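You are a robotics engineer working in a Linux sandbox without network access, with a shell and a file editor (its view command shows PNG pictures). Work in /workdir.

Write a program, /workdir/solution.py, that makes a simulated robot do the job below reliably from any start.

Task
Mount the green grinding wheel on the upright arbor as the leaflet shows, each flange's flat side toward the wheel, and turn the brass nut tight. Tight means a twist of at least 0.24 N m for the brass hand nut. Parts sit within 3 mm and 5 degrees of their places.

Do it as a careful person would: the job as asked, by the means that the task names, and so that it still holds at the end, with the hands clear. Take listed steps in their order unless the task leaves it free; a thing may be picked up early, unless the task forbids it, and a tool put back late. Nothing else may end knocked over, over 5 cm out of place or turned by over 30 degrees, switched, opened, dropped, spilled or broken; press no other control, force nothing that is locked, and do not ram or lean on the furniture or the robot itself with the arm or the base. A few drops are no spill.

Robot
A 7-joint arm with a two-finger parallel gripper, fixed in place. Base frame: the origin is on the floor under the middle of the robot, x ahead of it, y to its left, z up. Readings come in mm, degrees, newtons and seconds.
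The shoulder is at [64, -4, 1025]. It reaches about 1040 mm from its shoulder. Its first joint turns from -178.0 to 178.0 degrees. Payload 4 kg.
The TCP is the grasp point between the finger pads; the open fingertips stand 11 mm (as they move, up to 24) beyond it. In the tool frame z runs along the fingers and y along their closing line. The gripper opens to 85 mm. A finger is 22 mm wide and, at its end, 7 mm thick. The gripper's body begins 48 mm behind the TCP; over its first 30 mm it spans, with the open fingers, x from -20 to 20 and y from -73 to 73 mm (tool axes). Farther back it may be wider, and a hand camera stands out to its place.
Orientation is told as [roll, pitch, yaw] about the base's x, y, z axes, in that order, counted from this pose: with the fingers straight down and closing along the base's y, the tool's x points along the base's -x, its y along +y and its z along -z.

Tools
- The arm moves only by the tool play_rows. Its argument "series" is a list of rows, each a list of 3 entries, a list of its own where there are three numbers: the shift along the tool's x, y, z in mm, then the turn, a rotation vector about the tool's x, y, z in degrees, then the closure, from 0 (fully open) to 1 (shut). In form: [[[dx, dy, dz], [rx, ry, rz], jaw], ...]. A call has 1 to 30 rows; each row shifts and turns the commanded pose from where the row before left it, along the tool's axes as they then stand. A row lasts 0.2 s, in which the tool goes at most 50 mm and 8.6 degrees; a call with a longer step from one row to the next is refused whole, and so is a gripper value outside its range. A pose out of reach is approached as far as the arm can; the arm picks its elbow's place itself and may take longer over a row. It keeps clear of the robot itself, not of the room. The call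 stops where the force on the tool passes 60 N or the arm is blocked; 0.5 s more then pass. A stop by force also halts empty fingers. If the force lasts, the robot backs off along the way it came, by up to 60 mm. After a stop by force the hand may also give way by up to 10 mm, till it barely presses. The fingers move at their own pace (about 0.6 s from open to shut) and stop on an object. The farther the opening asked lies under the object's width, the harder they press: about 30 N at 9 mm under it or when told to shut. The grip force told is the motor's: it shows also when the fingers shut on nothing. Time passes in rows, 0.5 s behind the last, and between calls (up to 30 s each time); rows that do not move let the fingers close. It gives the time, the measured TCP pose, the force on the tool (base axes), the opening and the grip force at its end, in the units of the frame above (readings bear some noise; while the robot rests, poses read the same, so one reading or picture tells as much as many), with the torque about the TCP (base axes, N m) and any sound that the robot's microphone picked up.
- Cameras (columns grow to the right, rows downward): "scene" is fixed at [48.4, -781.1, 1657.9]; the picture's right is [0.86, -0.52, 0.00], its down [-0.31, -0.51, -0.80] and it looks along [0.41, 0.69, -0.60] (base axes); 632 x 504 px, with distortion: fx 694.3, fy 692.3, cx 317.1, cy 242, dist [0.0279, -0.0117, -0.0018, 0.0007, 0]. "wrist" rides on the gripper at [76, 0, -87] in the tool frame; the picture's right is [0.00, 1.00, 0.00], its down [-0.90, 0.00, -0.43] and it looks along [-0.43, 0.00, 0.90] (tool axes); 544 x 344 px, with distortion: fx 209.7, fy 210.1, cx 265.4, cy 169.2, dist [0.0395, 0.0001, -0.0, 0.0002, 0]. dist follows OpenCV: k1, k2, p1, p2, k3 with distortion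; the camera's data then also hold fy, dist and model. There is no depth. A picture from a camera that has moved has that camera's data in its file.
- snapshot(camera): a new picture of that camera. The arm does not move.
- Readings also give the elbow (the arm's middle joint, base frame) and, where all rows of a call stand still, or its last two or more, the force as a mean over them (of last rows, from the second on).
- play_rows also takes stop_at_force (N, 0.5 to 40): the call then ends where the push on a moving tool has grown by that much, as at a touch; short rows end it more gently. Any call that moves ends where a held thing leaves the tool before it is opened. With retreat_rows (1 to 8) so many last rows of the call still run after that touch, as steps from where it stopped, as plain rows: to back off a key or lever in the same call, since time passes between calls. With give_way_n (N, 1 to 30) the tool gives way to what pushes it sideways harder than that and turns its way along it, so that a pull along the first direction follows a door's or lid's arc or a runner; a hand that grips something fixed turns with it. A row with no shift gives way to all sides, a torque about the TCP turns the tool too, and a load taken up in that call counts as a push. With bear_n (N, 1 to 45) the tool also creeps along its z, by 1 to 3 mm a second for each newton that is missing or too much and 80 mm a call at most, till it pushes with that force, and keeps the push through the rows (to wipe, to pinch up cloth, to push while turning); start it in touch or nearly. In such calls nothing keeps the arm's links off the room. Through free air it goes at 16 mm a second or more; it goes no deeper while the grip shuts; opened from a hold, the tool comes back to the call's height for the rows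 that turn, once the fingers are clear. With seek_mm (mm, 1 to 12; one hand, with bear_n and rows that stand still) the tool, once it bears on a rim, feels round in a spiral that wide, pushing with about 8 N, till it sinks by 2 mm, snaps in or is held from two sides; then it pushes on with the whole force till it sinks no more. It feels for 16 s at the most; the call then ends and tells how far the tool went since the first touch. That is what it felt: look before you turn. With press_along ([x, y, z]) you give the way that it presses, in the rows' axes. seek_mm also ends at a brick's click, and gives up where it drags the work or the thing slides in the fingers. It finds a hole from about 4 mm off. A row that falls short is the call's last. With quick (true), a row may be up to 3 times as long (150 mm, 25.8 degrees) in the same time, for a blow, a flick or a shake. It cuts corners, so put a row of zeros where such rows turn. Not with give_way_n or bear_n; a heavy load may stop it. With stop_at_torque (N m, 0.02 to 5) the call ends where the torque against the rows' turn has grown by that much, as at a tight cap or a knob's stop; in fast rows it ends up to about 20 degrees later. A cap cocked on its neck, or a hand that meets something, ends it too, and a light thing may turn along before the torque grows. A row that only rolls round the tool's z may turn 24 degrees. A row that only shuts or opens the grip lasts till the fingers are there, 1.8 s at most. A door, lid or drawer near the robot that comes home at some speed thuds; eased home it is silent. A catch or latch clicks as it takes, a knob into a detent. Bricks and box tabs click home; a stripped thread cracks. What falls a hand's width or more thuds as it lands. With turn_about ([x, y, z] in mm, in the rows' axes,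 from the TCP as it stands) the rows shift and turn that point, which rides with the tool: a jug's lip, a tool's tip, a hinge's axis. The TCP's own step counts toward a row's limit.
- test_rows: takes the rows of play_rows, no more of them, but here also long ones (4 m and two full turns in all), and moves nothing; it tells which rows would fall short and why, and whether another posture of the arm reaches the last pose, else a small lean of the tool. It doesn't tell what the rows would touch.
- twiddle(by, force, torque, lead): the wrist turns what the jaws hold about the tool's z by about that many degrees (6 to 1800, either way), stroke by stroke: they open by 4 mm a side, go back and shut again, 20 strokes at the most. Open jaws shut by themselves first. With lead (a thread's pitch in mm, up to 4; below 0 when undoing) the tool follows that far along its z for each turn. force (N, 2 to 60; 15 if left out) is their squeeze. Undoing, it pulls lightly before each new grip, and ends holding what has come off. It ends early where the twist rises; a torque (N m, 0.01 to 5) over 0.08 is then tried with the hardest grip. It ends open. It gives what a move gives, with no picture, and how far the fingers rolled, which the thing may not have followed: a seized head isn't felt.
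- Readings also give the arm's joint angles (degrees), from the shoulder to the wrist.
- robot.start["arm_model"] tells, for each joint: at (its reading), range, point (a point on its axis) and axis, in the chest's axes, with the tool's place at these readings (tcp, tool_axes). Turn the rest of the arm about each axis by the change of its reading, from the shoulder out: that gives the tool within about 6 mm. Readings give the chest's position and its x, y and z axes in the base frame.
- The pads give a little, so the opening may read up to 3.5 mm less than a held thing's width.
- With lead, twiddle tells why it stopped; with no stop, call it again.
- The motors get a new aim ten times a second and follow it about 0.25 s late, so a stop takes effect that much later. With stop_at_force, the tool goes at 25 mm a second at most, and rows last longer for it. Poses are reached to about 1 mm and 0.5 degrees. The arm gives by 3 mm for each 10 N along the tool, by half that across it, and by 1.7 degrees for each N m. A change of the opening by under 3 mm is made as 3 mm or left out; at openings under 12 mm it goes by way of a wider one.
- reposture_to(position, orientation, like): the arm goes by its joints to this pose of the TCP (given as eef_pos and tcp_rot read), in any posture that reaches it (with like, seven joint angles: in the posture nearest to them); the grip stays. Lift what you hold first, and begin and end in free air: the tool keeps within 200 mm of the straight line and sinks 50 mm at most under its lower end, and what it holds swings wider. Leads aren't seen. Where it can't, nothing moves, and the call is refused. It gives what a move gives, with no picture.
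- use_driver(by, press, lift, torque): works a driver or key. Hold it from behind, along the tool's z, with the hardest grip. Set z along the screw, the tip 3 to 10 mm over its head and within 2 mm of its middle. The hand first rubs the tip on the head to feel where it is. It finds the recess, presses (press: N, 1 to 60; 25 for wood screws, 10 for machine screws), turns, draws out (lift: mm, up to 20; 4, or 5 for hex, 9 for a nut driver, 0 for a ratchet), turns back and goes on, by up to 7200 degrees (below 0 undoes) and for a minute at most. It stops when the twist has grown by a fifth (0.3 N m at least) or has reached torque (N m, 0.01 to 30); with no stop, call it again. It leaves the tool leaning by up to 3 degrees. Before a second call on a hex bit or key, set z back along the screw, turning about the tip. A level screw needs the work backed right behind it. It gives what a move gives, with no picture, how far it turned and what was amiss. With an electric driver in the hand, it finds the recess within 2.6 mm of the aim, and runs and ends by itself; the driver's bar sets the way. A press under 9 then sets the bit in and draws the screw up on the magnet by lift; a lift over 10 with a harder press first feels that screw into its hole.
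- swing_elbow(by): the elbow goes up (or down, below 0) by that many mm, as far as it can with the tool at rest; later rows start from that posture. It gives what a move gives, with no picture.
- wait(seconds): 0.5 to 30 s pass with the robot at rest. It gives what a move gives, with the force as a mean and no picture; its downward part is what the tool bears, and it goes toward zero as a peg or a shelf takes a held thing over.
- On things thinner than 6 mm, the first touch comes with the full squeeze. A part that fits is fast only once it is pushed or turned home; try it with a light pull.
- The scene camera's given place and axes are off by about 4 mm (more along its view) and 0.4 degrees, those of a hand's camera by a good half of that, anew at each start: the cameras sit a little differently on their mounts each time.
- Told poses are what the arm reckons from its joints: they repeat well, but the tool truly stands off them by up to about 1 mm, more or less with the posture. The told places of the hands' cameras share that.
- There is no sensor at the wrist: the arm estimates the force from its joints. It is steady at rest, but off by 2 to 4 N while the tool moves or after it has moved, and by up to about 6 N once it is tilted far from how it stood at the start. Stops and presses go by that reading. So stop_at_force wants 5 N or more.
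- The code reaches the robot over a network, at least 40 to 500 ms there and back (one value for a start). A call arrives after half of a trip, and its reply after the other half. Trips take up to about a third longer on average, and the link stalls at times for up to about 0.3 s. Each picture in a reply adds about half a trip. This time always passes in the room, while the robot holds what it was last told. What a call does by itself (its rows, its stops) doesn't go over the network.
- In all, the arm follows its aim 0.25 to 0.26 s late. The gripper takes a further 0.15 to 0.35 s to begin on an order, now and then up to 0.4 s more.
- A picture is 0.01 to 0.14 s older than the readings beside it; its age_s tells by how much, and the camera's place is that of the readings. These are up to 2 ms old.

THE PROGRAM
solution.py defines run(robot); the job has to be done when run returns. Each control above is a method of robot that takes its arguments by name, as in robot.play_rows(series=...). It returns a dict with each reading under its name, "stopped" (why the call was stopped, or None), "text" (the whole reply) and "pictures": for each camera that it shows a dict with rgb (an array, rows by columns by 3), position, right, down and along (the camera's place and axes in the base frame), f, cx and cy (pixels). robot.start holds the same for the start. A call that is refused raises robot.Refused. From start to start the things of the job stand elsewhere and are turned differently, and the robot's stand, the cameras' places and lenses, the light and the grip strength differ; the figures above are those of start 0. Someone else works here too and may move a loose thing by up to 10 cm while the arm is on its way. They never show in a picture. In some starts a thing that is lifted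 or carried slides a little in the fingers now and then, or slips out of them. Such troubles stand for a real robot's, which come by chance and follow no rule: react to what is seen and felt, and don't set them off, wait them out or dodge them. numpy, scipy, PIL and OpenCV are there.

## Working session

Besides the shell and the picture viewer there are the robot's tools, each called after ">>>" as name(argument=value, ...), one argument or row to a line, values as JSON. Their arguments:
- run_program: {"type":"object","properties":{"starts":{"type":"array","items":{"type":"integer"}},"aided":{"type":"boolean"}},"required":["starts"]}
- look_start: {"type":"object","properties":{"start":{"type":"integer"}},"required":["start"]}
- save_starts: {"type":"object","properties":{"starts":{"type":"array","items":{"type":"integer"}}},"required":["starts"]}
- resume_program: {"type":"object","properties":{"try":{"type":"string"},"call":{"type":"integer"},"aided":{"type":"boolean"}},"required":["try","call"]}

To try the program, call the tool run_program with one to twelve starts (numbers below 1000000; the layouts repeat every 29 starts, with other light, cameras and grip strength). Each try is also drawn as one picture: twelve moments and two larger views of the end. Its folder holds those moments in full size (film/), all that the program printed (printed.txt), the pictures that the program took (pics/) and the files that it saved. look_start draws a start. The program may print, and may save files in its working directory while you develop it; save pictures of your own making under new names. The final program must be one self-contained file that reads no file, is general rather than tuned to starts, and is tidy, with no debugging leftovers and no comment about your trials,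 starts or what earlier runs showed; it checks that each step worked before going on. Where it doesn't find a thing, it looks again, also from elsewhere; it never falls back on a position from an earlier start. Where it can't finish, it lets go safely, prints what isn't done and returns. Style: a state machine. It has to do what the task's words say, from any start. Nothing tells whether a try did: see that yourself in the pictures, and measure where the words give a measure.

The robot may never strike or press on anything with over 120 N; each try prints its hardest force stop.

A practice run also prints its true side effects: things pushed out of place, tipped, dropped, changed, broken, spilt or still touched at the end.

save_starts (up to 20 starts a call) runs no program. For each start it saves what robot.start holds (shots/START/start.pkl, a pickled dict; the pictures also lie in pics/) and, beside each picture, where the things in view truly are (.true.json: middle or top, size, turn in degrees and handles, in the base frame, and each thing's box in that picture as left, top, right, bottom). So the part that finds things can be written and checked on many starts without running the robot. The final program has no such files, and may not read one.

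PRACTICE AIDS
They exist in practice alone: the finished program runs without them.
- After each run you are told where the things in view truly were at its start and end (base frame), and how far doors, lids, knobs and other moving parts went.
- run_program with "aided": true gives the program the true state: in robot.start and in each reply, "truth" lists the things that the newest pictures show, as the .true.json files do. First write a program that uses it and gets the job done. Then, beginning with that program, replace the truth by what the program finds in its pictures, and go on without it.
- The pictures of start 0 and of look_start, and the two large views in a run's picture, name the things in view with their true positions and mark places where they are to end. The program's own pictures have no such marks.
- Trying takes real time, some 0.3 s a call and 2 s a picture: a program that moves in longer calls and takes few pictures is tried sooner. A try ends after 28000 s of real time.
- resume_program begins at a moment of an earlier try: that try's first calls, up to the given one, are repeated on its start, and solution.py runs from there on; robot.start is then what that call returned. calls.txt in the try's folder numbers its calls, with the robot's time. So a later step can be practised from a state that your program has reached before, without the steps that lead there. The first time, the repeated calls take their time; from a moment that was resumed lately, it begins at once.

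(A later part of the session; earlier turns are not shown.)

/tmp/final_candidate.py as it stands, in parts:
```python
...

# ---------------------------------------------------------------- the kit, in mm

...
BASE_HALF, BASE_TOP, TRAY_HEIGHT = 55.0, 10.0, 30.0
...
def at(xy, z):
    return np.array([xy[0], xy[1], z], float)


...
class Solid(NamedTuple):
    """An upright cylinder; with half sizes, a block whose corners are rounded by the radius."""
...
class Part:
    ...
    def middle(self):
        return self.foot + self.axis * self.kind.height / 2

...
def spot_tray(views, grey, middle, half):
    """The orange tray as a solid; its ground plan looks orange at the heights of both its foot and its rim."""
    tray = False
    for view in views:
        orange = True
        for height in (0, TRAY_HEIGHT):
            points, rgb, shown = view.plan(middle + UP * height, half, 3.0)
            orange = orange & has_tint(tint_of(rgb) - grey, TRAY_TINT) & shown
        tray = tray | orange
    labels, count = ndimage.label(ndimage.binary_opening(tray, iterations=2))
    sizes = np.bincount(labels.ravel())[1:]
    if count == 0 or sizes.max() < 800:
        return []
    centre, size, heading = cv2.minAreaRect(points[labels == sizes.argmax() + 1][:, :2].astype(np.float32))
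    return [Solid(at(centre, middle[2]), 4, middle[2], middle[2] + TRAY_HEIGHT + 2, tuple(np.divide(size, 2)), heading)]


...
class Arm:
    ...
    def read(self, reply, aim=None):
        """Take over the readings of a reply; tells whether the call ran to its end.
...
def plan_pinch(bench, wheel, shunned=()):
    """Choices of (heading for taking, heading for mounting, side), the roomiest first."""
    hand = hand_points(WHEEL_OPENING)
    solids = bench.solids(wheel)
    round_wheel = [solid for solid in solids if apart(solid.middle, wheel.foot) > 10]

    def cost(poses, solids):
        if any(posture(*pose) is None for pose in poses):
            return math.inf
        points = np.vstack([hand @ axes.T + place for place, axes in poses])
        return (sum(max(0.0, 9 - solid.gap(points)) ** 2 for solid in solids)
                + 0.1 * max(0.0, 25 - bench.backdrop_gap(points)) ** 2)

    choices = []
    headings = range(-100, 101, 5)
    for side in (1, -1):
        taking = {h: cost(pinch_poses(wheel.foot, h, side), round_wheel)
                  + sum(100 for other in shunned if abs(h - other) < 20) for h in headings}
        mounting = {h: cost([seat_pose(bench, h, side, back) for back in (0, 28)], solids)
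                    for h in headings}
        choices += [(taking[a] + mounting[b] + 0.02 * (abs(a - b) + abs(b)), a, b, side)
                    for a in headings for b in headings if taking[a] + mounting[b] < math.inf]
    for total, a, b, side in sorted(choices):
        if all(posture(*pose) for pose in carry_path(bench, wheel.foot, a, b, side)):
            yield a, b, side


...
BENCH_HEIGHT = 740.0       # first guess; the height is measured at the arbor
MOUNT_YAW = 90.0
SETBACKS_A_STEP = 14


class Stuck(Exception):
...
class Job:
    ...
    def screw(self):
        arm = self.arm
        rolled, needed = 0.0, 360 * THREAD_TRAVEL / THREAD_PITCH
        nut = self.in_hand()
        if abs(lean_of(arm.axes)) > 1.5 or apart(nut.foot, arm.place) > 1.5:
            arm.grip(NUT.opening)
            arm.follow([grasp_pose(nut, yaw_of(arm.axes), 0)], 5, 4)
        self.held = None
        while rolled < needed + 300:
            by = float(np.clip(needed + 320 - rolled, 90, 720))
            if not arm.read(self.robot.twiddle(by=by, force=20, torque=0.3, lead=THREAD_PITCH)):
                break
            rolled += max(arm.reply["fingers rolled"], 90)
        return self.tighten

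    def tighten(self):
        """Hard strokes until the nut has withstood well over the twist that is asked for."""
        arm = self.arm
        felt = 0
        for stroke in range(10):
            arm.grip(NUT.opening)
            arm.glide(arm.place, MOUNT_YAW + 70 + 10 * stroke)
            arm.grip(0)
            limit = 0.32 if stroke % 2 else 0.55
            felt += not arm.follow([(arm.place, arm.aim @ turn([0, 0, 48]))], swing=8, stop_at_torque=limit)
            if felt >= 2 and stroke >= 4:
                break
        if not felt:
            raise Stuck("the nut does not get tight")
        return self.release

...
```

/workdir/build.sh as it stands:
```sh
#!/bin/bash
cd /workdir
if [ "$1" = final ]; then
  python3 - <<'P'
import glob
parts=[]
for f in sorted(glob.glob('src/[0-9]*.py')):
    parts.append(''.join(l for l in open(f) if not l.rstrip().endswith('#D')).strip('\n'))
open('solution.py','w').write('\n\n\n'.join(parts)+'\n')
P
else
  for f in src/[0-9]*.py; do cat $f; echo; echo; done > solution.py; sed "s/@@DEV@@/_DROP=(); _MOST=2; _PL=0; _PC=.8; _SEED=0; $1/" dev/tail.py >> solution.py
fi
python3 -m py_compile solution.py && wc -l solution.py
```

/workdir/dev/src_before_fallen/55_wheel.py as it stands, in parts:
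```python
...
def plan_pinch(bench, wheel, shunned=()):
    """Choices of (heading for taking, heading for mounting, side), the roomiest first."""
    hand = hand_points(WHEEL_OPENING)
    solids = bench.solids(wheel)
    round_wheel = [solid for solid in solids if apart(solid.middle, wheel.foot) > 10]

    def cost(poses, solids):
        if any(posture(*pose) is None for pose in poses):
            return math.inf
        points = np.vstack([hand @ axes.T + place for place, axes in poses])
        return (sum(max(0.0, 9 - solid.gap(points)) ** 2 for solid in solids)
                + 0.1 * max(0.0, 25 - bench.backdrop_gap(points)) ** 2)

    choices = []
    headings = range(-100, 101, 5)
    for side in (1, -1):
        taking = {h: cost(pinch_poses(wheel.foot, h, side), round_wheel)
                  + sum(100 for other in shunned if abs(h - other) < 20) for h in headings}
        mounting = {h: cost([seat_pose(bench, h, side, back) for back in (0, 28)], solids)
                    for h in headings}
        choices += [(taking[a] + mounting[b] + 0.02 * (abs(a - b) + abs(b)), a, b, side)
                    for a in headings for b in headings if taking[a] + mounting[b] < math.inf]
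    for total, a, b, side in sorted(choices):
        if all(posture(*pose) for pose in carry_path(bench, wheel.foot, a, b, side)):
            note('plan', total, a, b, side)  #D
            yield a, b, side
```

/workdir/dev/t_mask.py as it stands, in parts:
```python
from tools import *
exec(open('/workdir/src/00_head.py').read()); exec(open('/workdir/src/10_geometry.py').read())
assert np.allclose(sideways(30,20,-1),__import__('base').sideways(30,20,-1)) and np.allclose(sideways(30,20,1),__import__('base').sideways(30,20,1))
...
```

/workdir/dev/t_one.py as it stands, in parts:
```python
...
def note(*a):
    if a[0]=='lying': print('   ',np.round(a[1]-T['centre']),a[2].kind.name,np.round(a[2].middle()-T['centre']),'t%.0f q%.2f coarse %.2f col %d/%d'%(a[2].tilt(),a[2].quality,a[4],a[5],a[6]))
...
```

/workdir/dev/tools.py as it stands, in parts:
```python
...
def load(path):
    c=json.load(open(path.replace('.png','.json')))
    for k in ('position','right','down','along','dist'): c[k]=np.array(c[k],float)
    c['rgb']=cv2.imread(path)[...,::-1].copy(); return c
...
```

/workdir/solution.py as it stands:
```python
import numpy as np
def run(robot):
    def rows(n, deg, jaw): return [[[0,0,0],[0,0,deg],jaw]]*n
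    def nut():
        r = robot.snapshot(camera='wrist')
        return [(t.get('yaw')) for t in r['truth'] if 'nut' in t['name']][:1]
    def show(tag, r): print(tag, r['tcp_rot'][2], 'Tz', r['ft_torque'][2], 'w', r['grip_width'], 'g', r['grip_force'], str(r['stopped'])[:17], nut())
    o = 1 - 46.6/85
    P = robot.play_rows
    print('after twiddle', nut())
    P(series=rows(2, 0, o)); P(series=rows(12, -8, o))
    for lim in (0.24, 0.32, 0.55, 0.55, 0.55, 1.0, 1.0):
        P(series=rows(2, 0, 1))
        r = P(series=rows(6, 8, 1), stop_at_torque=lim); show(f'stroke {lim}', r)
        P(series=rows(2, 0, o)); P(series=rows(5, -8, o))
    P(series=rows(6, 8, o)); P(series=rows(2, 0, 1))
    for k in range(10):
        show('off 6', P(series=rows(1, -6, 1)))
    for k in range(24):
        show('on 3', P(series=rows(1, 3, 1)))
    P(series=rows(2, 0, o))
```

```bash
cd /workdir; python3 - <<'P'
import re
def sub(f,a,b):
    s=open(f).read(); assert s.count(a)==1,(f,a,s.count(a)); open(f,'w').write(s.replace(a,b))
h=open('src/00_head.py').read()
open('src/00_head.py','w').write('''"""Mounts the grinding wheel on the arbor in the leaflet's order and tightens the nut.

Everything is found by fitting the parts' outlines to pictures. The state machine (class Job) runs

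    find_arbor > measure_arbor > choose, and from there for each part
        grasp > carry > align > insert > release > inspect          flanges, blotters and bush
        pinch_wheel > carry_wheel > lower_wheel > leave_wheel > inspect                    wheel
        grasp > carry > align > insert > screw > tighten > release > inspect > finish        nut

A step that fails leads to survey, after_slip or turn_up, and is then tried again.
Lengths are in mm, angles in degrees, forces in N and twists in N m.
"""
'''+h)
sub('src/55_wheel.py',"for total, a, b, side in sorted(choices):","for _, a, b, side in sorted(choices):")
sub('src/55_wheel.py',"note('plan', total,","note('plan', _,")
sub('src/05_parts.py',"the kit, in mm","the kit")
sub('src/30_find.py',"    return [Solid(at(centre, middle[2]), 4, middle[2], middle[2] + TRAY_HEIGHT + 2, tuple(np.divide(size, 2)), heading)]",
"    foot = middle[2]\n    return [Solid(at(centre, foot), 4, foot, foot + TRAY_HEIGHT + 2, tuple(np.divide(size, 2)), heading)]")
sub('src/60_job.py','''MOUNT_YAW = 90.0
SETBACKS_A_STEP = 14
''','''MOUNT_YAW = 90.0
SETBACKS_A_STEP = 14
SNUG_TWIST, TIGHT_TWIST, FULL_TWIST = 0.3, 0.32, 0.55      # the task asks for 0.24
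''')
sub('src/60_job.py',"torque=0.3, lead","torque=SNUG_TWIST, lead")
sub('src/60_job.py',"limit = 0.32 if stroke % 2 else 0.55","limit = TIGHT_TWIST if stroke % 2 else FULL_TWIST")
P
./build.sh final; head -60 solution.py; grep -c "note(\|_STATE\|#D\|truth" solution.py; awk 'length>116' solution.py | wc -l; cp solution.py /tmp/final_candidate.py
```

```text
1638 solution.py
"""Mounts the grinding wheel on the arbor in the leaflet's order and tightens the nut.

Everything is found by fitting the parts' outlines to pictures. The state machine (class Job) runs

    find_arbor > measure_arbor > choose, and from there for each part
        grasp > carry > align > insert > release > inspect          flanges, blotters and bush
        pinch_wheel > carry_wheel > lower_wheel > leave_wheel > inspect                    wheel
        grasp > carry > align > insert > screw > tighten > release > inspect > finish        nut

A step that fails leads to survey, after_slip or turn_up, and is then tried again.
Lengths are in mm, angles in degrees, forces in N and twists in N m.
"""
import itertools
import math
from dataclasses import dataclass, replace
from typing import NamedTuple

import cv2
import numpy as np
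from scipy import ndimage
from scipy.spatial.transform import Rotation


# ---------------------------------------------------------------- the kit


@dataclass(frozen=True, eq=False)
class Kind:
    name: str
    radius: float
    height: float
    hole: tuple            # circles that show in pictures, as (radius, height): the hole's upper edge,
    rim: tuple             # the side's upper edge
    heel: tuple            # and the side's lower edge
    tint: tuple            # see tint_of, against the grey of the bench
    seats: tuple = (0.0,)  # heights over the bench at which it may lie
    boss: tuple = ()       # the outer edge of the nut's boss

    @property
    def opening(self):
        """How far the fingers open to pass round it."""
        return 2 * self.radius + 12

    def half_height(self, axis):
        """How far it reaches under its middle when its axis has this direction."""
        return self.radius * math.hypot(axis[0], axis[1]) + self.height / 2 * abs(axis[2])


LOWER_FLANGE = Kind("lower flange", 25.0, 13.0, (6.4, 12.3), (24.85, 13.0), (24.8, 4.4), (0.01, 0.01))
UPPER_FLANGE = Kind("upper flange", 25.0, 13.0, (6.4, 12.1), (24.9, 8.8), (24.8, 0.0), (0.01, 0.01))
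BLOTTER = Kind("blotter", 27.0, 0.8, (6.8, 0.9), (26.95, 0.7), (27.0, 0.0), (0.9, -0.12), (18.0,))
BUSH = Kind("bush", 15.5, 18.8, (6.4, 18.5), (15.35, 18.2), (15.35, 0.8), (-0.38, 0.5))
WHEEL = Kind("wheel", 50.0, 20.0, (16.0, 20.0), (50.0, 20.0), (50.0, 0.0), (-0.17, -0.13), (30.0,))
NUT = Kind("nut", 17.3, 17.0, (6.35, 16.8), (16.85, 17.0), (17.45, 4.6), (0.25, -0.75), boss=(12.8, 0.0))
UPTURNED_NUT = replace(NUT, rim=(16.95, 12.6), heel=(17.3, 0.5), boss=(12.8, 17.0))
FLANGES = (LOWER_FLANGE, UPPER_FLANGE)
OTHER_WAY_UP = {LOWER_FLANGE: UPPER_FLANGE, UPPER_FLANGE: LOWER_FLANGE, NUT: UPTURNED_NUT, UPTURNED_NUT: NUT}
LEAFLET_ORDER = (LOWER_FLANGE, BLOTTER, BUSH, WHEEL, BLOTTER, UPPER_FLANGE, NUT)
KINDS = FLANGES + (BLOTTER, BUSH, WHEEL, NUT)

0
0
```

>>> run_program(
  starts=[200,201,202,203,204,205,206,207,208,209,210,211],
)

```text
start 200: the program ran to its end; ended at 650 s after 217 calls; force stops 0; side effects: none; picture: runs/031_start200/film.png
truly, at the start (base frame, mm): 
truly, at the end (base frame, mm): paper blotter middle [585.0, 130.0, 824.0], turned -86.0 degrees; green grinding wheel middle [585.0, 129.0, 814.0], turned -61.0 degrees; wheel flange middle [585.0, 130.0, 831.0], turned 82.0 degrees; brass hand nut middle [585.0, 130.0, 846.0], turned -175.0 degrees; blotter rest middle [438.0, 141.0, 751.0], turned -65.0 degrees; round wooden prop middle [582.0, -34.0, 755.0], turned -65.0 degrees; arbor leaflet middle [815.0, 86.0, 873.0], turned -99.0 degrees
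The wheel is mounted and the nut is tight.

start 201: the program ran to its end; ended at 695 s after 214 calls; force stops 0; side effects: none; picture: runs/031_start201/film.png
truly, at the start (base frame, mm): wheel flange middle [515.0, 377.0, 746.0], turned -102.0 degrees; paper blotter middle [454.0, 246.0, 758.0], turned -70.0 degrees; reducing bush middle [491.0, -22.0, 749.0], turned 2.0 degrees; green grinding wheel middle [549.0, -52.0, 780.0], turned -90.0 degrees; paper blotter middle [485.0, 162.0, 758.0], turned -70.0 degrees; wheel flange middle [552.0, 489.0, 747.0], turned -164.0 degrees; brass hand nut middle [614.0, 348.0, 748.0], turned 36.0 degrees; round wooden prop middle [549.0, -52.0, 755.0], turned -90.0 degrees; orange scrap tray middle [570.0, -175.0, 755.0], turned 0.0 degrees; blotter rest middle [470.0, 204.0, 751.0], turned -70.0 degrees
truly, at the end (base frame, mm): green grinding wheel middle [636.0, 179.0, 814.0], turned -91.0 degrees; paper blotter middle [636.0, 180.0, 824.0], turned 91.0 degrees; wheel flange middle [635.0, 180.0, 831.0], turned -164.0 degrees; brass hand nut middle [635.0, 180.0, 846.0], turned -8.0 degrees; blotter rest middle [470.0, 204.0, 751.0], turned -70.0 degrees; round wooden prop middle [551.0, -54.0, 755.0], turned -89.0 degrees; arbor leaflet middle [812.0, 130.0, 873.0], turned -93.0 degrees
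The wheel is mounted and the nut is tight.

start 202: the program ran to its end; ended at 606 s after 214 calls; force stops 0; side effects: none; picture: runs/031_start202/film.png
truly, at the start (base frame, mm): wheel flange middle [540.0, 359.0, 746.0], turned -112.0 degrees; paper blotter middle [510.0, 273.0, 758.0], turned -93.0 degrees; reducing bush middle [425.0, 214.0, 749.0], turned -117.0 degrees; green grinding wheel middle [538.0, 28.0, 780.0], turned -108.0 degrees; paper blotter middle [506.0, 183.0, 758.0], turned -93.0 degrees; wheel flange middle [497.0, 442.0, 747.0], turned 156.0 degrees; brass hand nut middle [692.0, 325.0, 748.0], turned 106.0 degrees; blotter rest middle [508.0, 228.0, 751.0], turned -93.0 degrees
truly, at the end (base frame, mm): paper blotter middle [635.0, 181.0, 824.0], turned -95.0 degrees; green grinding wheel middle [636.0, 180.0, 814.0], turned -108.0 degrees; wheel flange middle [635.0, 180.0, 831.0], turned 124.0 degrees; brass hand nut middle [635.0, 180.0, 846.0], turned -175.0 degrees; blotter rest middle [508.0, 228.0, 751.0], turned -93.0 degrees; round wooden prop middle [538.0, 28.0, 755.0], turned -108.0 degrees
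The wheel is mounted and the nut is tight.

start 203: the program ran to its end; ended at 592 s after 199 calls; force stops 0; side effects: none; picture: runs/031_start203/film.png
truly, at the start (base frame, mm): wheel flange middle [691.0, 213.0, 746.0], turned -96.0 degrees; paper blotter middle [585.0, 100.0, 758.0], turned -90.0 degrees; reducing bush middle [724.0, 149.0, 749.0], turned 167.0 degrees; green grinding wheel middle [669.0, -155.0, 780.0], turned -85.0 degrees; paper blotter middle [585.0, 10.0, 758.0], turned -90.0 degrees; wheel flange middle [580.0, -75.0, 747.0], turned -1.0 degrees; brass hand nut middle [565.0, 172.0, 748.0], turned -93.0 degrees
truly, at the end (base frame, mm): paper blotter middle [735.0, 30.0, 824.0], turned -88.0 degrees; green grinding wheel middle [736.0, 30.0, 814.0], turned -151.0 degrees; wheel flange middle [735.0, 30.0, 831.0], turned 19.0 degrees; brass hand nut middle [735.0, 30.0, 846.0], turned -116.0 degrees; blotter rest middle [585.0, 55.0, 751.0], turned -90.0 degrees; round wooden prop middle [670.0, -154.0, 755.0], turned -85.0 degrees
The wheel is mounted and the nut is tight.

start 204: the program ran to its end; ended at 540 s after 194 calls; force stops 0; side effects: none; picture: runs/031_start204/film.png
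truly, at the start (base frame, mm): wheel flange middle [450.0, 301.0, 746.0], turned -99.0 degrees; paper blotter middle [428.0, 147.0, 758.0], turned -84.0 degrees; reducing bush middle [583.0, -44.0, 749.0], turned -159.0 degrees; green grinding wheel middle [501.0, -83.0, 780.0], turned -99.0 degrees; paper blotter middle [437.0, 57.0, 758.0], turned -84.0 degrees; wheel flange middle [552.0, 330.0, 747.0], turned -177.0 degrees; brass hand nut middle [502.0, 149.0, 748.0], turned 152.0 degrees; blotter rest middle [432.0, 102.0, 751.0], turned -84.0 degrees; round wooden prop middle [501.0, -83.0, 755.0], turned -99.0 degrees
truly, at the end (base frame, mm): paper blotter middle [585.0, 79.0, 824.0], turned -93.0 degrees; green grinding wheel middle [586.0, 80.0, 814.0], turned -105.0 degrees; wheel flange middle [585.0, 80.0, 831.0], turned 163.0 degrees; brass hand nut middle [585.0, 80.0, 846.0], turned -85.0 degrees; blotter rest middle [432.0, 102.0, 751.0], turned -84.0 degrees; round wooden prop middle [502.0, -82.0, 755.0], turned -99.0 degrees; arbor leaflet middle [777.0, 120.0, 873.0], turned -81.0 degrees
The wheel is mounted and the nut is tight.

start 205: the program ran to its end; ended at 585 s after 196 calls; force stops 0; side effects: none; picture: runs/031_start205/film.png
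truly, at the start (base frame, mm): wheel flange middle [473.0, 294.0, 746.0], turned -92.0 degrees; paper blotter middle [447.0, 97.0, 758.0], turned -112.0 degrees; reducing bush middle [610.0, 181.0, 749.0], turned -165.0 degrees; green grinding wheel middle [546.0, -141.0, 780.0], turned -87.0 degrees; paper blotter middle [414.0, 13.0, 758.0], turned -112.0 degrees; wheel flange middle [485.0, 225.0, 747.0], turned -90.0 degrees; brass hand nut middle [666.0, 269.0, 748.0], turned -36.0 degrees; round wooden prop middle [546.0, -141.0, 755.0], turned -87.0 degrees; blotter rest middle [430.0, 55.0, 751.0], turned -112.0 degrees; orange scrap tray middle [520.0, -275.0, 755.0], turned 0.0 degrees; arbor leaflet middle [824.0, 25.0, 873.0], turned -96.0 degrees
truly, at the end (base frame, mm): paper blotter middle [585.0, 81.0, 824.0], turned -88.0 degrees; green grinding wheel middle [585.0, 80.0, 814.0], turned -68.0 degrees; wheel flange middle [585.0, 80.0, 831.0], turned -105.0 degrees; brass hand nut middle [585.0, 80.0, 846.0], turned 43.0 degrees; blotter rest middle [430.0, 55.0, 751.0], turned -112.0 degrees; round wooden prop middle [546.0, -141.0, 755.0], turned -87.0 degrees; arbor leaflet middle [824.0, 25.0, 873.0], turned -96.0 degrees
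The wheel is mounted and the nut is tight.

start 206: the program ran to its end; ended at 613 s after 215 calls; force stops 0; side effects: none; picture: runs/031_start206/film.png
truly, at the start (base frame, mm): wheel flange middle [525.0, 331.0, 746.0], turned -87.0 degrees; paper blotter middle [453.0, 207.0, 758.0], turned -73.0 degrees; reducing bush middle [664.0, 89.0, 749.0], turned 82.0 degrees; green grinding wheel middle [632.0, -14.0, 780.0], turned -90.0 degrees; paper blotter middle [480.0, 121.0, 758.0], turned -73.0 degrees; wheel flange middle [430.0, 409.0, 747.0], turned 52.0 degrees; brass hand nut middle [509.0, 47.0, 748.0], turned -176.0 degrees; orange scrap tray middle [570.0, -175.0, 755.0], turned 0.0 degrees; round wooden prop middle [632.0, -14.0, 755.0], turned -90.0 degrees; clamp plate middle [475.0, -325.0, 744.0], turned -90.0 degrees; blotter rest middle [467.0, 164.0, 751.0], turned -73.0 degrees
truly, at the end (base frame, mm): paper blotter middle [635.0, 181.0, 824.0], turned -87.0 degrees; green grinding wheel middle [635.0, 179.0, 814.0], turned -76.0 degrees; wheel flange middle [635.0, 180.0, 831.0], turned 15.0 degrees; brass hand nut middle [635.0, 180.0, 846.0], turned 172.0 degrees; blotter rest middle [467.0, 164.0, 751.0], turned -73.0 degrees; round wooden prop middle [632.0, -14.0, 755.0], turned -90.0 degrees; arbor leaflet middle [874.0, 124.0, 873.0], turned -75.0 degrees
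The wheel is mounted and the nut is tight.

start 207: the program ran to its end; ended at 554 s after 192 calls; force stops 0; side effects: none; picture: runs/031_start207/film.png
truly, at the start (base frame, mm): wheel flange middle [646.0, 402.0, 746.0], turned -112.0 degrees; paper blotter middle [521.0, 313.0, 758.0], turned -76.0 degrees; reducing bush middle [586.0, 124.0, 749.0], turned 58.0 degrees; green grinding wheel middle [540.0, 22.0, 780.0], turned -110.0 degrees; paper blotter middle [543.0, 226.0, 758.0], turned -76.0 degrees; wheel flange middle [644.0, 314.0, 747.0], turned -43.0 degrees; brass hand nut middle [662.0, 64.0, 748.0], turned -131.0 degrees; blotter rest middle [532.0, 270.0, 751.0], turned -76.0 degrees
truly, at the end (base frame, mm): paper blotter middle [685.0, 181.0, 824.0], turned -89.0 degrees; green grinding wheel middle [685.0, 180.0, 814.0], turned -110.0 degrees; wheel flange middle [685.0, 180.0, 831.0], turned -58.0 degrees; brass hand nut middle [685.0, 180.0, 846.0], turned -145.0 degrees; blotter rest middle [532.0, 270.0, 751.0], turned -76.0 degrees; round wooden prop middle [541.0, 22.0, 755.0], turned -110.0 degrees
The wheel is mounted and the nut is tight.

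start 208: the program ran to its end; ended at 634 s after 207 calls; force stops 0; side effects: none; picture: runs/031_start208/film.png
truly, at the start (base frame, mm): wheel flange middle [547.0, 258.0, 746.0], turned -111.0 degrees; paper blotter middle [532.0, 120.0, 758.0], turned -97.0 degrees; reducing bush middle [558.0, -139.0, 749.0], turned -174.0 degrees; green grinding wheel middle [692.0, -59.0, 780.0], turned -91.0 degrees; paper blotter middle [522.0, 31.0, 758.0], turned -97.0 degrees; wheel flange middle [678.0, 348.0, 747.0], turned -85.0 degrees; brass hand nut middle [553.0, -54.0, 748.0], turned 34.0 degrees; orange scrap tray middle [620.0, -275.0, 755.0], turned 0.0 degrees; clamp plate middle [525.0, -425.0, 744.0], turned -90.0 degrees
truly, at the end (base frame, mm): paper blotter middle [685.0, 80.0, 824.0], turned -89.0 degrees; green grinding wheel middle [686.0, 79.0, 814.0], turned -93.0 degrees; wheel flange middle [685.0, 80.0, 831.0], turned -101.0 degrees; brass hand nut middle [685.0, 80.0, 846.0], turned 29.0 degrees; blotter rest middle [527.0, 75.0, 751.0], turned -97.0 degrees; round wooden prop middle [693.0, -60.0, 755.0], turned -91.0 degrees
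The wheel is mounted and the nut is tight.

start 209: the program ran to its end; ended at 1278 s after 391 calls; force stops 0; side effects: none; picture: runs/031_start209/film.png
truly, at the start (base frame, mm): wheel flange middle [511.0, 347.0, 746.0], turned -70.0 degrees; paper blotter middle [400.0, 231.0, 758.0], turned -81.0 degrees; reducing bush middle [391.0, 65.0, 749.0], turned 68.0 degrees; green grinding wheel middle [591.0, -61.0, 780.0], turned -59.0 degrees; paper blotter middle [414.0, 142.0, 758.0], turned -81.0 degrees; wheel flange middle [620.0, 272.0, 747.0], turned -93.0 degrees; brass hand nut middle [434.0, -86.0, 748.0], turned 79.0 degrees; blotter rest middle [407.0, 187.0, 751.0], turned -81.0 degrees
truly, at the end (base frame, mm): paper blotter middle [585.0, 130.0, 824.0], turned -93.0 degrees; green grinding wheel middle [584.0, 130.0, 814.0], turned -59.0 degrees; wheel flange middle [585.0, 130.0, 831.0], turned 15.0 degrees; brass hand nut middle [585.0, 130.0, 846.0], turned -39.0 degrees; blotter rest middle [407.0, 187.0, 751.0], turned -81.0 degrees; round wooden prop middle [591.0, -61.0, 755.0], turned -59.0 degrees; arbor leaflet middle [832.0, 135.0, 873.0], turned -103.0 degrees
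The wheel is mounted and the nut is tight.

start 210: the program ran to its end; ended at 638 s after 200 calls; force stops 0; side effects: none; picture: runs/031_start210/film.png
truly, at the start (base frame, mm): wheel flange middle [623.0, 295.0, 746.0], turned -83.0 degrees; paper blotter middle [557.0, 191.0, 758.0], turned -122.0 degrees; reducing bush middle [503.0, 36.0, 749.0], turned 8.0 degrees; green grinding wheel middle [620.0, -133.0, 780.0], turned -64.0 degrees; paper blotter middle [509.0, 115.0, 758.0], turned -122.0 degrees; wheel flange middle [603.0, -36.0, 747.0], turned -168.0 degrees; brass hand nut middle [522.0, 297.0, 748.0], turned 42.0 degrees; blotter rest middle [533.0, 153.0, 751.0], turned -122.0 degrees; round wooden prop middle [620.0, -133.0, 755.0], turned -64.0 degrees
truly, at the end (base frame, mm): paper blotter middle [685.0, 79.0, 824.0], turned -99.0 degrees; green grinding wheel middle [685.0, 81.0, 814.0], turned -59.0 degrees; wheel flange middle [685.0, 80.0, 831.0], turned -152.0 degrees; brass hand nut middle [685.0, 80.0, 846.0], turned -2.0 degrees; blotter rest middle [533.0, 153.0, 751.0], turned -122.0 degrees; round wooden prop middle [621.0, -133.0, 755.0], turned -64.0 degrees; arbor leaflet middle [896.0, 127.0, 873.0], turned -104.0 degrees
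The wheel is mounted and the nut is tight.

start 211: the program ran to its end; ended at 578 s after 207 calls; force stops 0; side effects: none; picture: runs/031_start211/film.png
truly, at the start (base frame, mm): wheel flange middle [621.0, 353.0, 746.0], turned -84.0 degrees; paper blotter middle [513.0, 189.0, 758.0], turned -82.0 degrees; reducing bush middle [682.0, -71.0, 749.0], turned -89.0 degrees; green grinding wheel middle [614.0, -65.0, 780.0], turned -70.0 degrees; paper blotter middle [525.0, 100.0, 758.0], turned -82.0 degrees; wheel flange middle [535.0, 288.0, 747.0], turned 126.0 degrees; brass hand nut middle [537.0, -138.0, 748.0], turned 35.0 degrees; blotter rest middle [519.0, 145.0, 751.0], turned -82.0 degrees
truly, at the end (base frame, mm): paper blotter middle [685.0, 80.0, 824.0], turned -91.0 degrees; green grinding wheel middle [685.0, 80.0, 814.0], turned -66.0 degrees; wheel flange middle [685.0, 80.0, 831.0], turned 105.0 degrees; brass hand nut middle [685.0, 80.0, 846.0], turned 41.0 degrees; blotter rest middle [519.0, 145.0, 751.0], turned -82.0 degrees; round wooden prop middle [615.0, -65.0, 755.0], turned -70.0 degrees; arbor leaflet middle [912.0, 109.0, 873.0], turned -104.0 degrees
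The wheel is mounted and the nut is tight.
```

View /workdir/runs/031_start209/film.png

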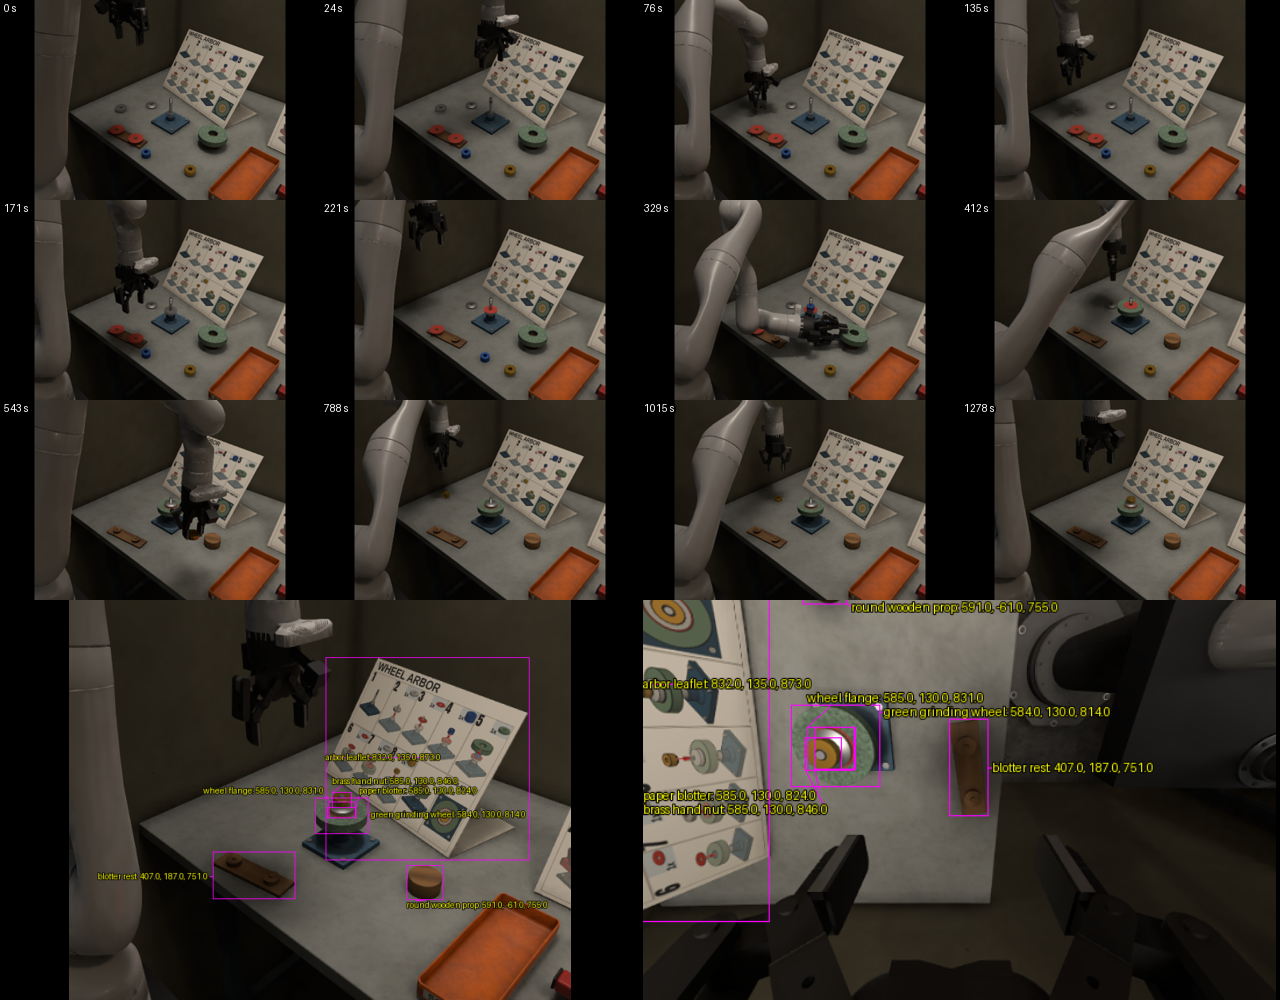

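```bash
cd /workdir; ls runs/031_start209 runs/031_start209/film; ls runs/031_start209/pics | wc -l; ./build.sh
```

```text
runs/031_start209:
calls.txt
film
film.png
pics
printed.txt
solution.py

runs/031_start209/film:
00_0s.png
01_24s.png
02_76s.png
03_135s.png
04_171s.png
05_221s.png
06_329s.png
07_412s.png
08_543s.png
09_788s.png
10_1015s.png
11_1278s.png
232
1718 solution.py
```

>>> run_program(
  starts=[209],
  aided=true,
)

```text
start 209: the program ran to its end; ended at 585 s after 193 calls; force stops 0; side effects: none; picture: runs/032_start209/film.png
truly, at the start (base frame, mm): wheel flange middle [511.0, 347.0, 746.0], turned -70.0 degrees; paper blotter middle [400.0, 231.0, 758.0], turned -81.0 degrees; reducing bush middle [391.0, 65.0, 749.0], turned 68.0 degrees; green grinding wheel middle [591.0, -61.0, 780.0], turned -59.0 degrees; paper blotter middle [414.0, 142.0, 758.0], turned -81.0 degrees; wheel flange middle [620.0, 272.0, 747.0], turned -93.0 degrees; brass hand nut middle [434.0, -86.0, 748.0], turned 79.0 degrees; blotter rest middle [407.0, 187.0, 751.0], turned -81.0 degrees
truly, at the end (base frame, mm): paper blotter middle [585.0, 130.0, 824.0], turned -94.0 degrees; green grinding wheel middle [585.0, 129.0, 814.0], turned -59.0 degrees; wheel flange middle [585.0, 130.0, 831.0], turned 14.0 degrees; brass hand nut middle [585.0, 130.0, 846.0], turned 79.0 degrees; blotter rest middle [407.0, 187.0, 751.0], turned -81.0 degrees; round wooden prop middle [591.0, -61.0, 755.0], turned -59.0 degrees; arbor leaflet middle [832.0, 135.0, 873.0], turned -103.0 degrees
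The wheel is mounted and the nut is tight.
```

```bash
cd /workdir; cp /tmp/final_candidate.py solution.py; ls runs/031_start209/pics | head -4; python3 - <<'P'
import glob,json,cv2,numpy as np
d='runs/031_start209'
calls=[l.split() for l in open(d+'/calls.txt') if l[0].isdigit()]
s=''
for c in calls:
    if float(c[1])>520: s+=f"{c[0]}:{c[3][0] if c[3]!='play_rows' else '.'}@{float(c[1]):.0f} "
print(s)
F=sorted(glob.glob(d+'/pics/*wrist.png')); print(len(F),F[-1])
print(json.load(open(F[-1][:-3]+'json')).keys())
P
```

```text
000_scene.json
000_scene.png
000_wrist.json
000_wrist.png
208:.@520 209:.@522 210:.@524 211:.@525 212:s@525 213:.@531 214:s@531 215:.@537 216:s@537 217:.@539 218:.@541 219:.@543 220:.@545 221:.@547 222:s@547 223:.@549 224:s@549 225:.@554 226:s@554 227:.@557 228:s@557 229:.@559 230:s@560 231:.@562 232:s@562 233:.@566 234:s@566 235:.@597 236:s@597 237:.@603 238:s@603 239:.@605 240:.@607 241:.@613 242:.@615 243:r@619 244:r@626 245:t@627 246:.@631 247:.@632 248:.@634 249:.@636 250:.@639 251:.@640 252:r@646 253:.@649 254:s@649 255:.@653 256:s@653 257:.@655 258:s@655 259:.@658 260:s@658 261:.@661 262:s@661 263:.@694 264:s@695 265:.@699 266:s@700 267:.@704 268:s@704 269:.@706 270:s@706 271:.@708 272:s@708 273:.@711 274:s@711 275:.@744 276:s@744 277:.@749 278:s@750 279:.@753 280:s@753 281:.@756 282:s@756 283:.@758 284:s@758 285:.@761 286:s@761 287:.@788 288:s@789 289:.@794 290:s@795 291:.@798 292:s@798 293:.@800 294:s@800 295:.@802 296:s@802 297:.@805 298:s@806 299:.@841 300:s@841 301:.@846 302:s@846 303:.@849 304:.@852 305:.@857 306:.@859 307:r@862 308:r@869 309:.@870 310:r@877 311:.@880 312:s@880 313:.@883 314:s@883 315:.@886 316:s@886 317:.@889 318:s@889 319:.@893 320:s@893 321:.@925 322:s@925 323:.@930 324:s@930 325:.@933 326:.@935 327:.@941 328:.@943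 329:r@946 330:r@953 331:t@954 332:.@957 333:.@960 334:.@961 335:r@967 336:.@970 337:s@970 338:.@973 339:s@973 340:.@975 341:s@975 342:.@977 343:s@977 344:.@980 345:s@981 346:.@1015 347:s@1015 348:.@1021 349:s@1021 350:.@1023 351:.@1025 352:.@1027 353:.@1032 354:.@1033 355:s@1033 356:.@1034 357:.@1035 358:.@1036 359:.@1037 360:.@1038 361:.@1040 362:.@1041 363:t@1102 364:t@1163 365:t@1225 366:t@1238 367:.@1239 368:.@1242 369:.@1244 370:.@1245 371:.@1246 372:.@1248 373:.@1250 374:.@1251 375:.@1253 376:.@1254 377:.@1256 378:.@1257 379:.@1259 380:.@1260 381:.@1262 382:.@1263 383:.@1265 384:.@1266 385:.@1268 386:.@1269 387:.@1271 388:.@1272 389:.@1275 390:s@1276 391:.@1278 
114 runs/031_start209/pics/434_wrist.png
dict_keys(['position', 'right', 'down', 'along', 'f', 'cx', 'cy', 'fy', 'dist', 'model', 'age_s'])
```

```bash
cd /workdir; python3 - <<'P'
import glob,json,cv2,numpy as np
d='runs/031_start209'
calls=[l.split() for l in open(d+'/calls.txt') if l[0].isdigit()]
snaps=[int(c[0]) for c in calls if c[3]=='snapshot']
F=sorted(glob.glob(d+'/pics/*.png'),key=lambda f:int(f.split('/')[-1][:3]))
F=[f for f in F if not f.split('/')[-1].startswith('000')]
print(len(snaps),len(F))
m=dict(zip(snaps,F))
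want=[214,216,222,236,238,254,264,288,300,302,312,322,324,337,347,349]
T=[]
for w in want:
    im=(((cv2.imread(m[w])/255.)**.7)*255).astype(np.uint8); im=cv2.resize(im,(408,258),interpolation=cv2.INTER_AREA)
    cv2.putText(im,str(w),(4,18),0,.6,(0,255,255),2); T.append(im)
cv2.imwrite('/tmp/s209.png',np.vstack([np.hstack(T[i:i+4]) for i in range(0,16,4)]))
P
```

```text
114 114
```

View /tmp/s209.png

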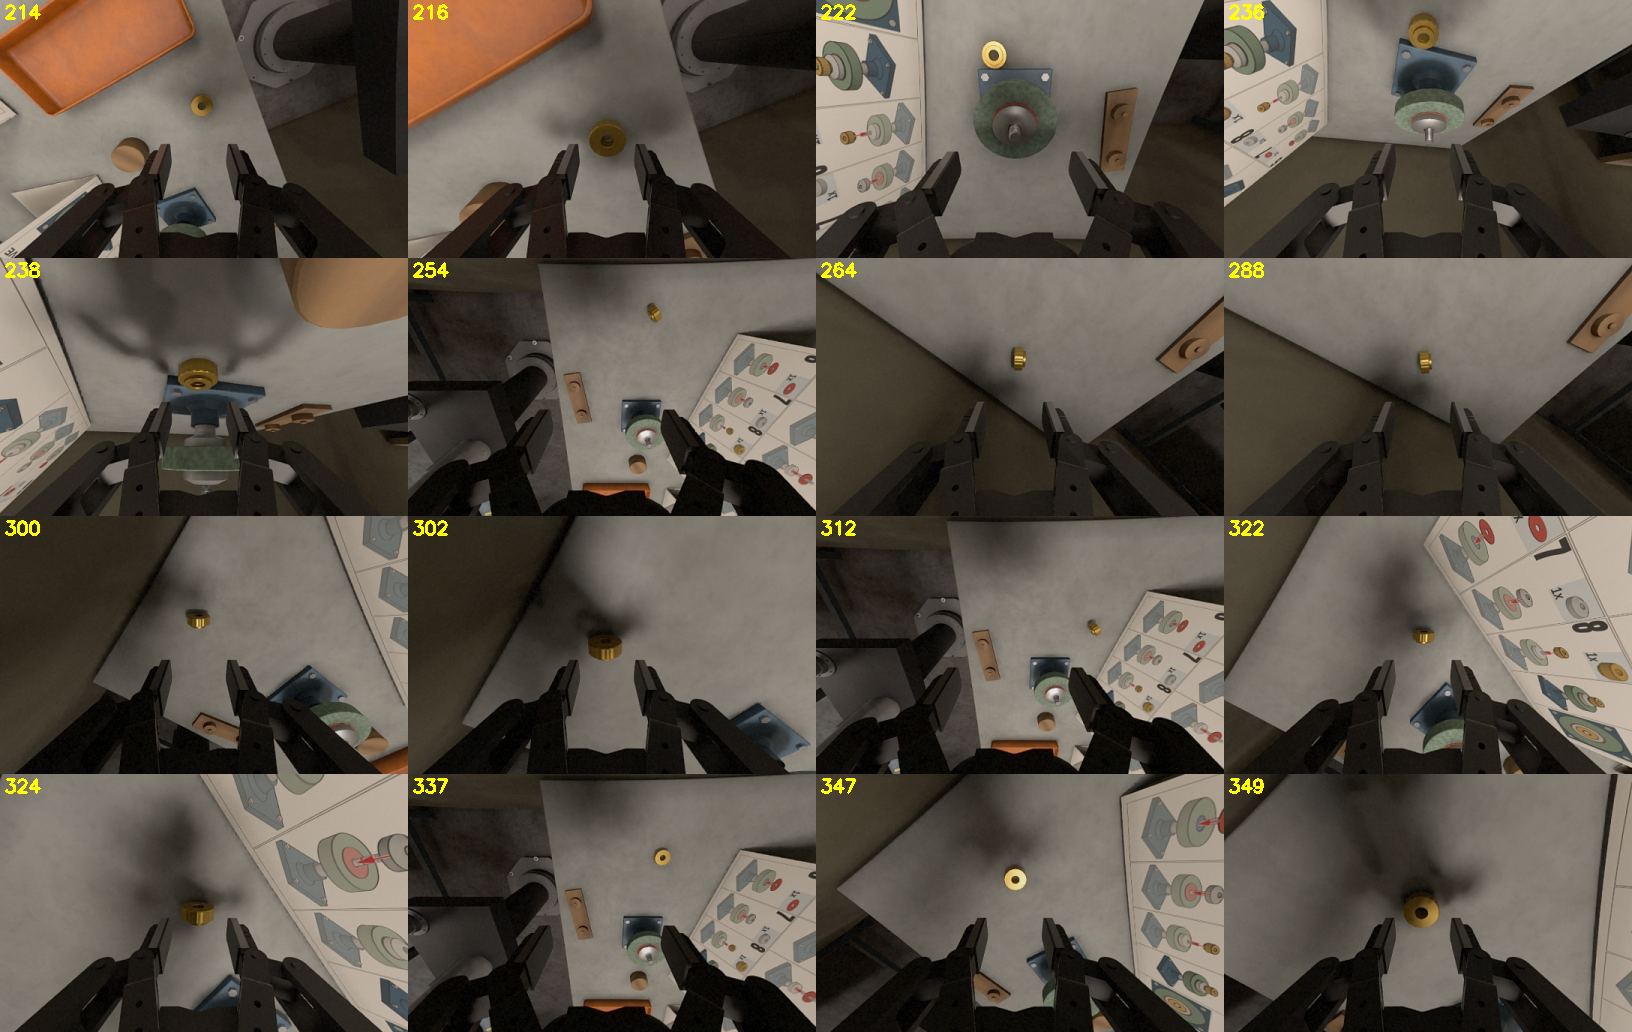

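```bash
cd /workdir; cat > dev/sheet.py <<'P'
import glob,json,cv2,sys,numpy as np
rows=[]
for d in sorted(sum((glob.glob(f'/workdir/runs/{r}_start*') for r in sys.argv[1:]),[])):
    F=sorted(glob.glob(d+'/pics/*wrist.png'),key=lambda f:int(f.split('/')[-1][:3]))
    J=[json.load(open(f[:-3]+'json')) for f in F]
    last=np.array(J[-1]['position'])
    T=[]
    for f,j in zip(F,J):
        if np.linalg.norm(np.array(j['position'])-last)<7 and np.dot(j['right'],J[-1]['right'])>.99:
            im=cv2.imread(f)[112:202,220:310]/255.; im=(im/np.percentile(im,99)).clip(0,1)**.8*255
            T.append(im.astype(np.uint8))
    n=len(T)
    # drop repeats that show the same stack
    T=(T+[np.zeros_like(T[0])]*10)[:10]
    row=np.hstack(T); cv2.putText(row,d.split('start')[-1],(2,12),0,.45,(0,255,255),1); rows.append(row)
    print(d.split('start')[-1],n,end='; ')
if len(rows)%2: rows.append(rows[0]*0)
h=len(rows)//2
cv2.imwrite('/tmp/sheet.png',np.hstack([np.vstack(rows[:h]),np.vstack(rows[h:])]))
P
python3 dev/sheet.py 031
```

```text
200 8; 201 8; 202 8; 203 7; 204 7; 205 8; 206 8; 207 9; 208 9; 209 11; 210 9; 211 7; 
```

View /tmp/sheet.png

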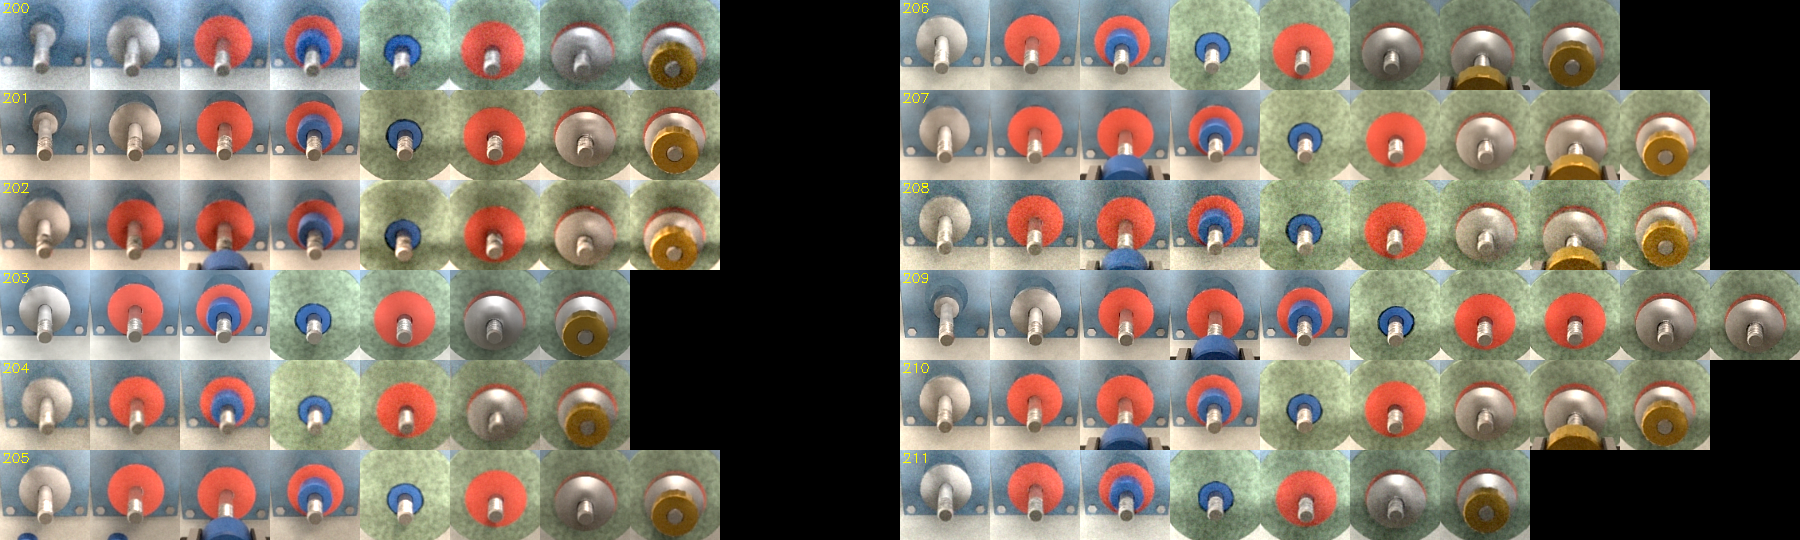

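```bash
cd /workdir; cmp solution.py runs/031_start200/solution.py && echo same
```

```text
same
```

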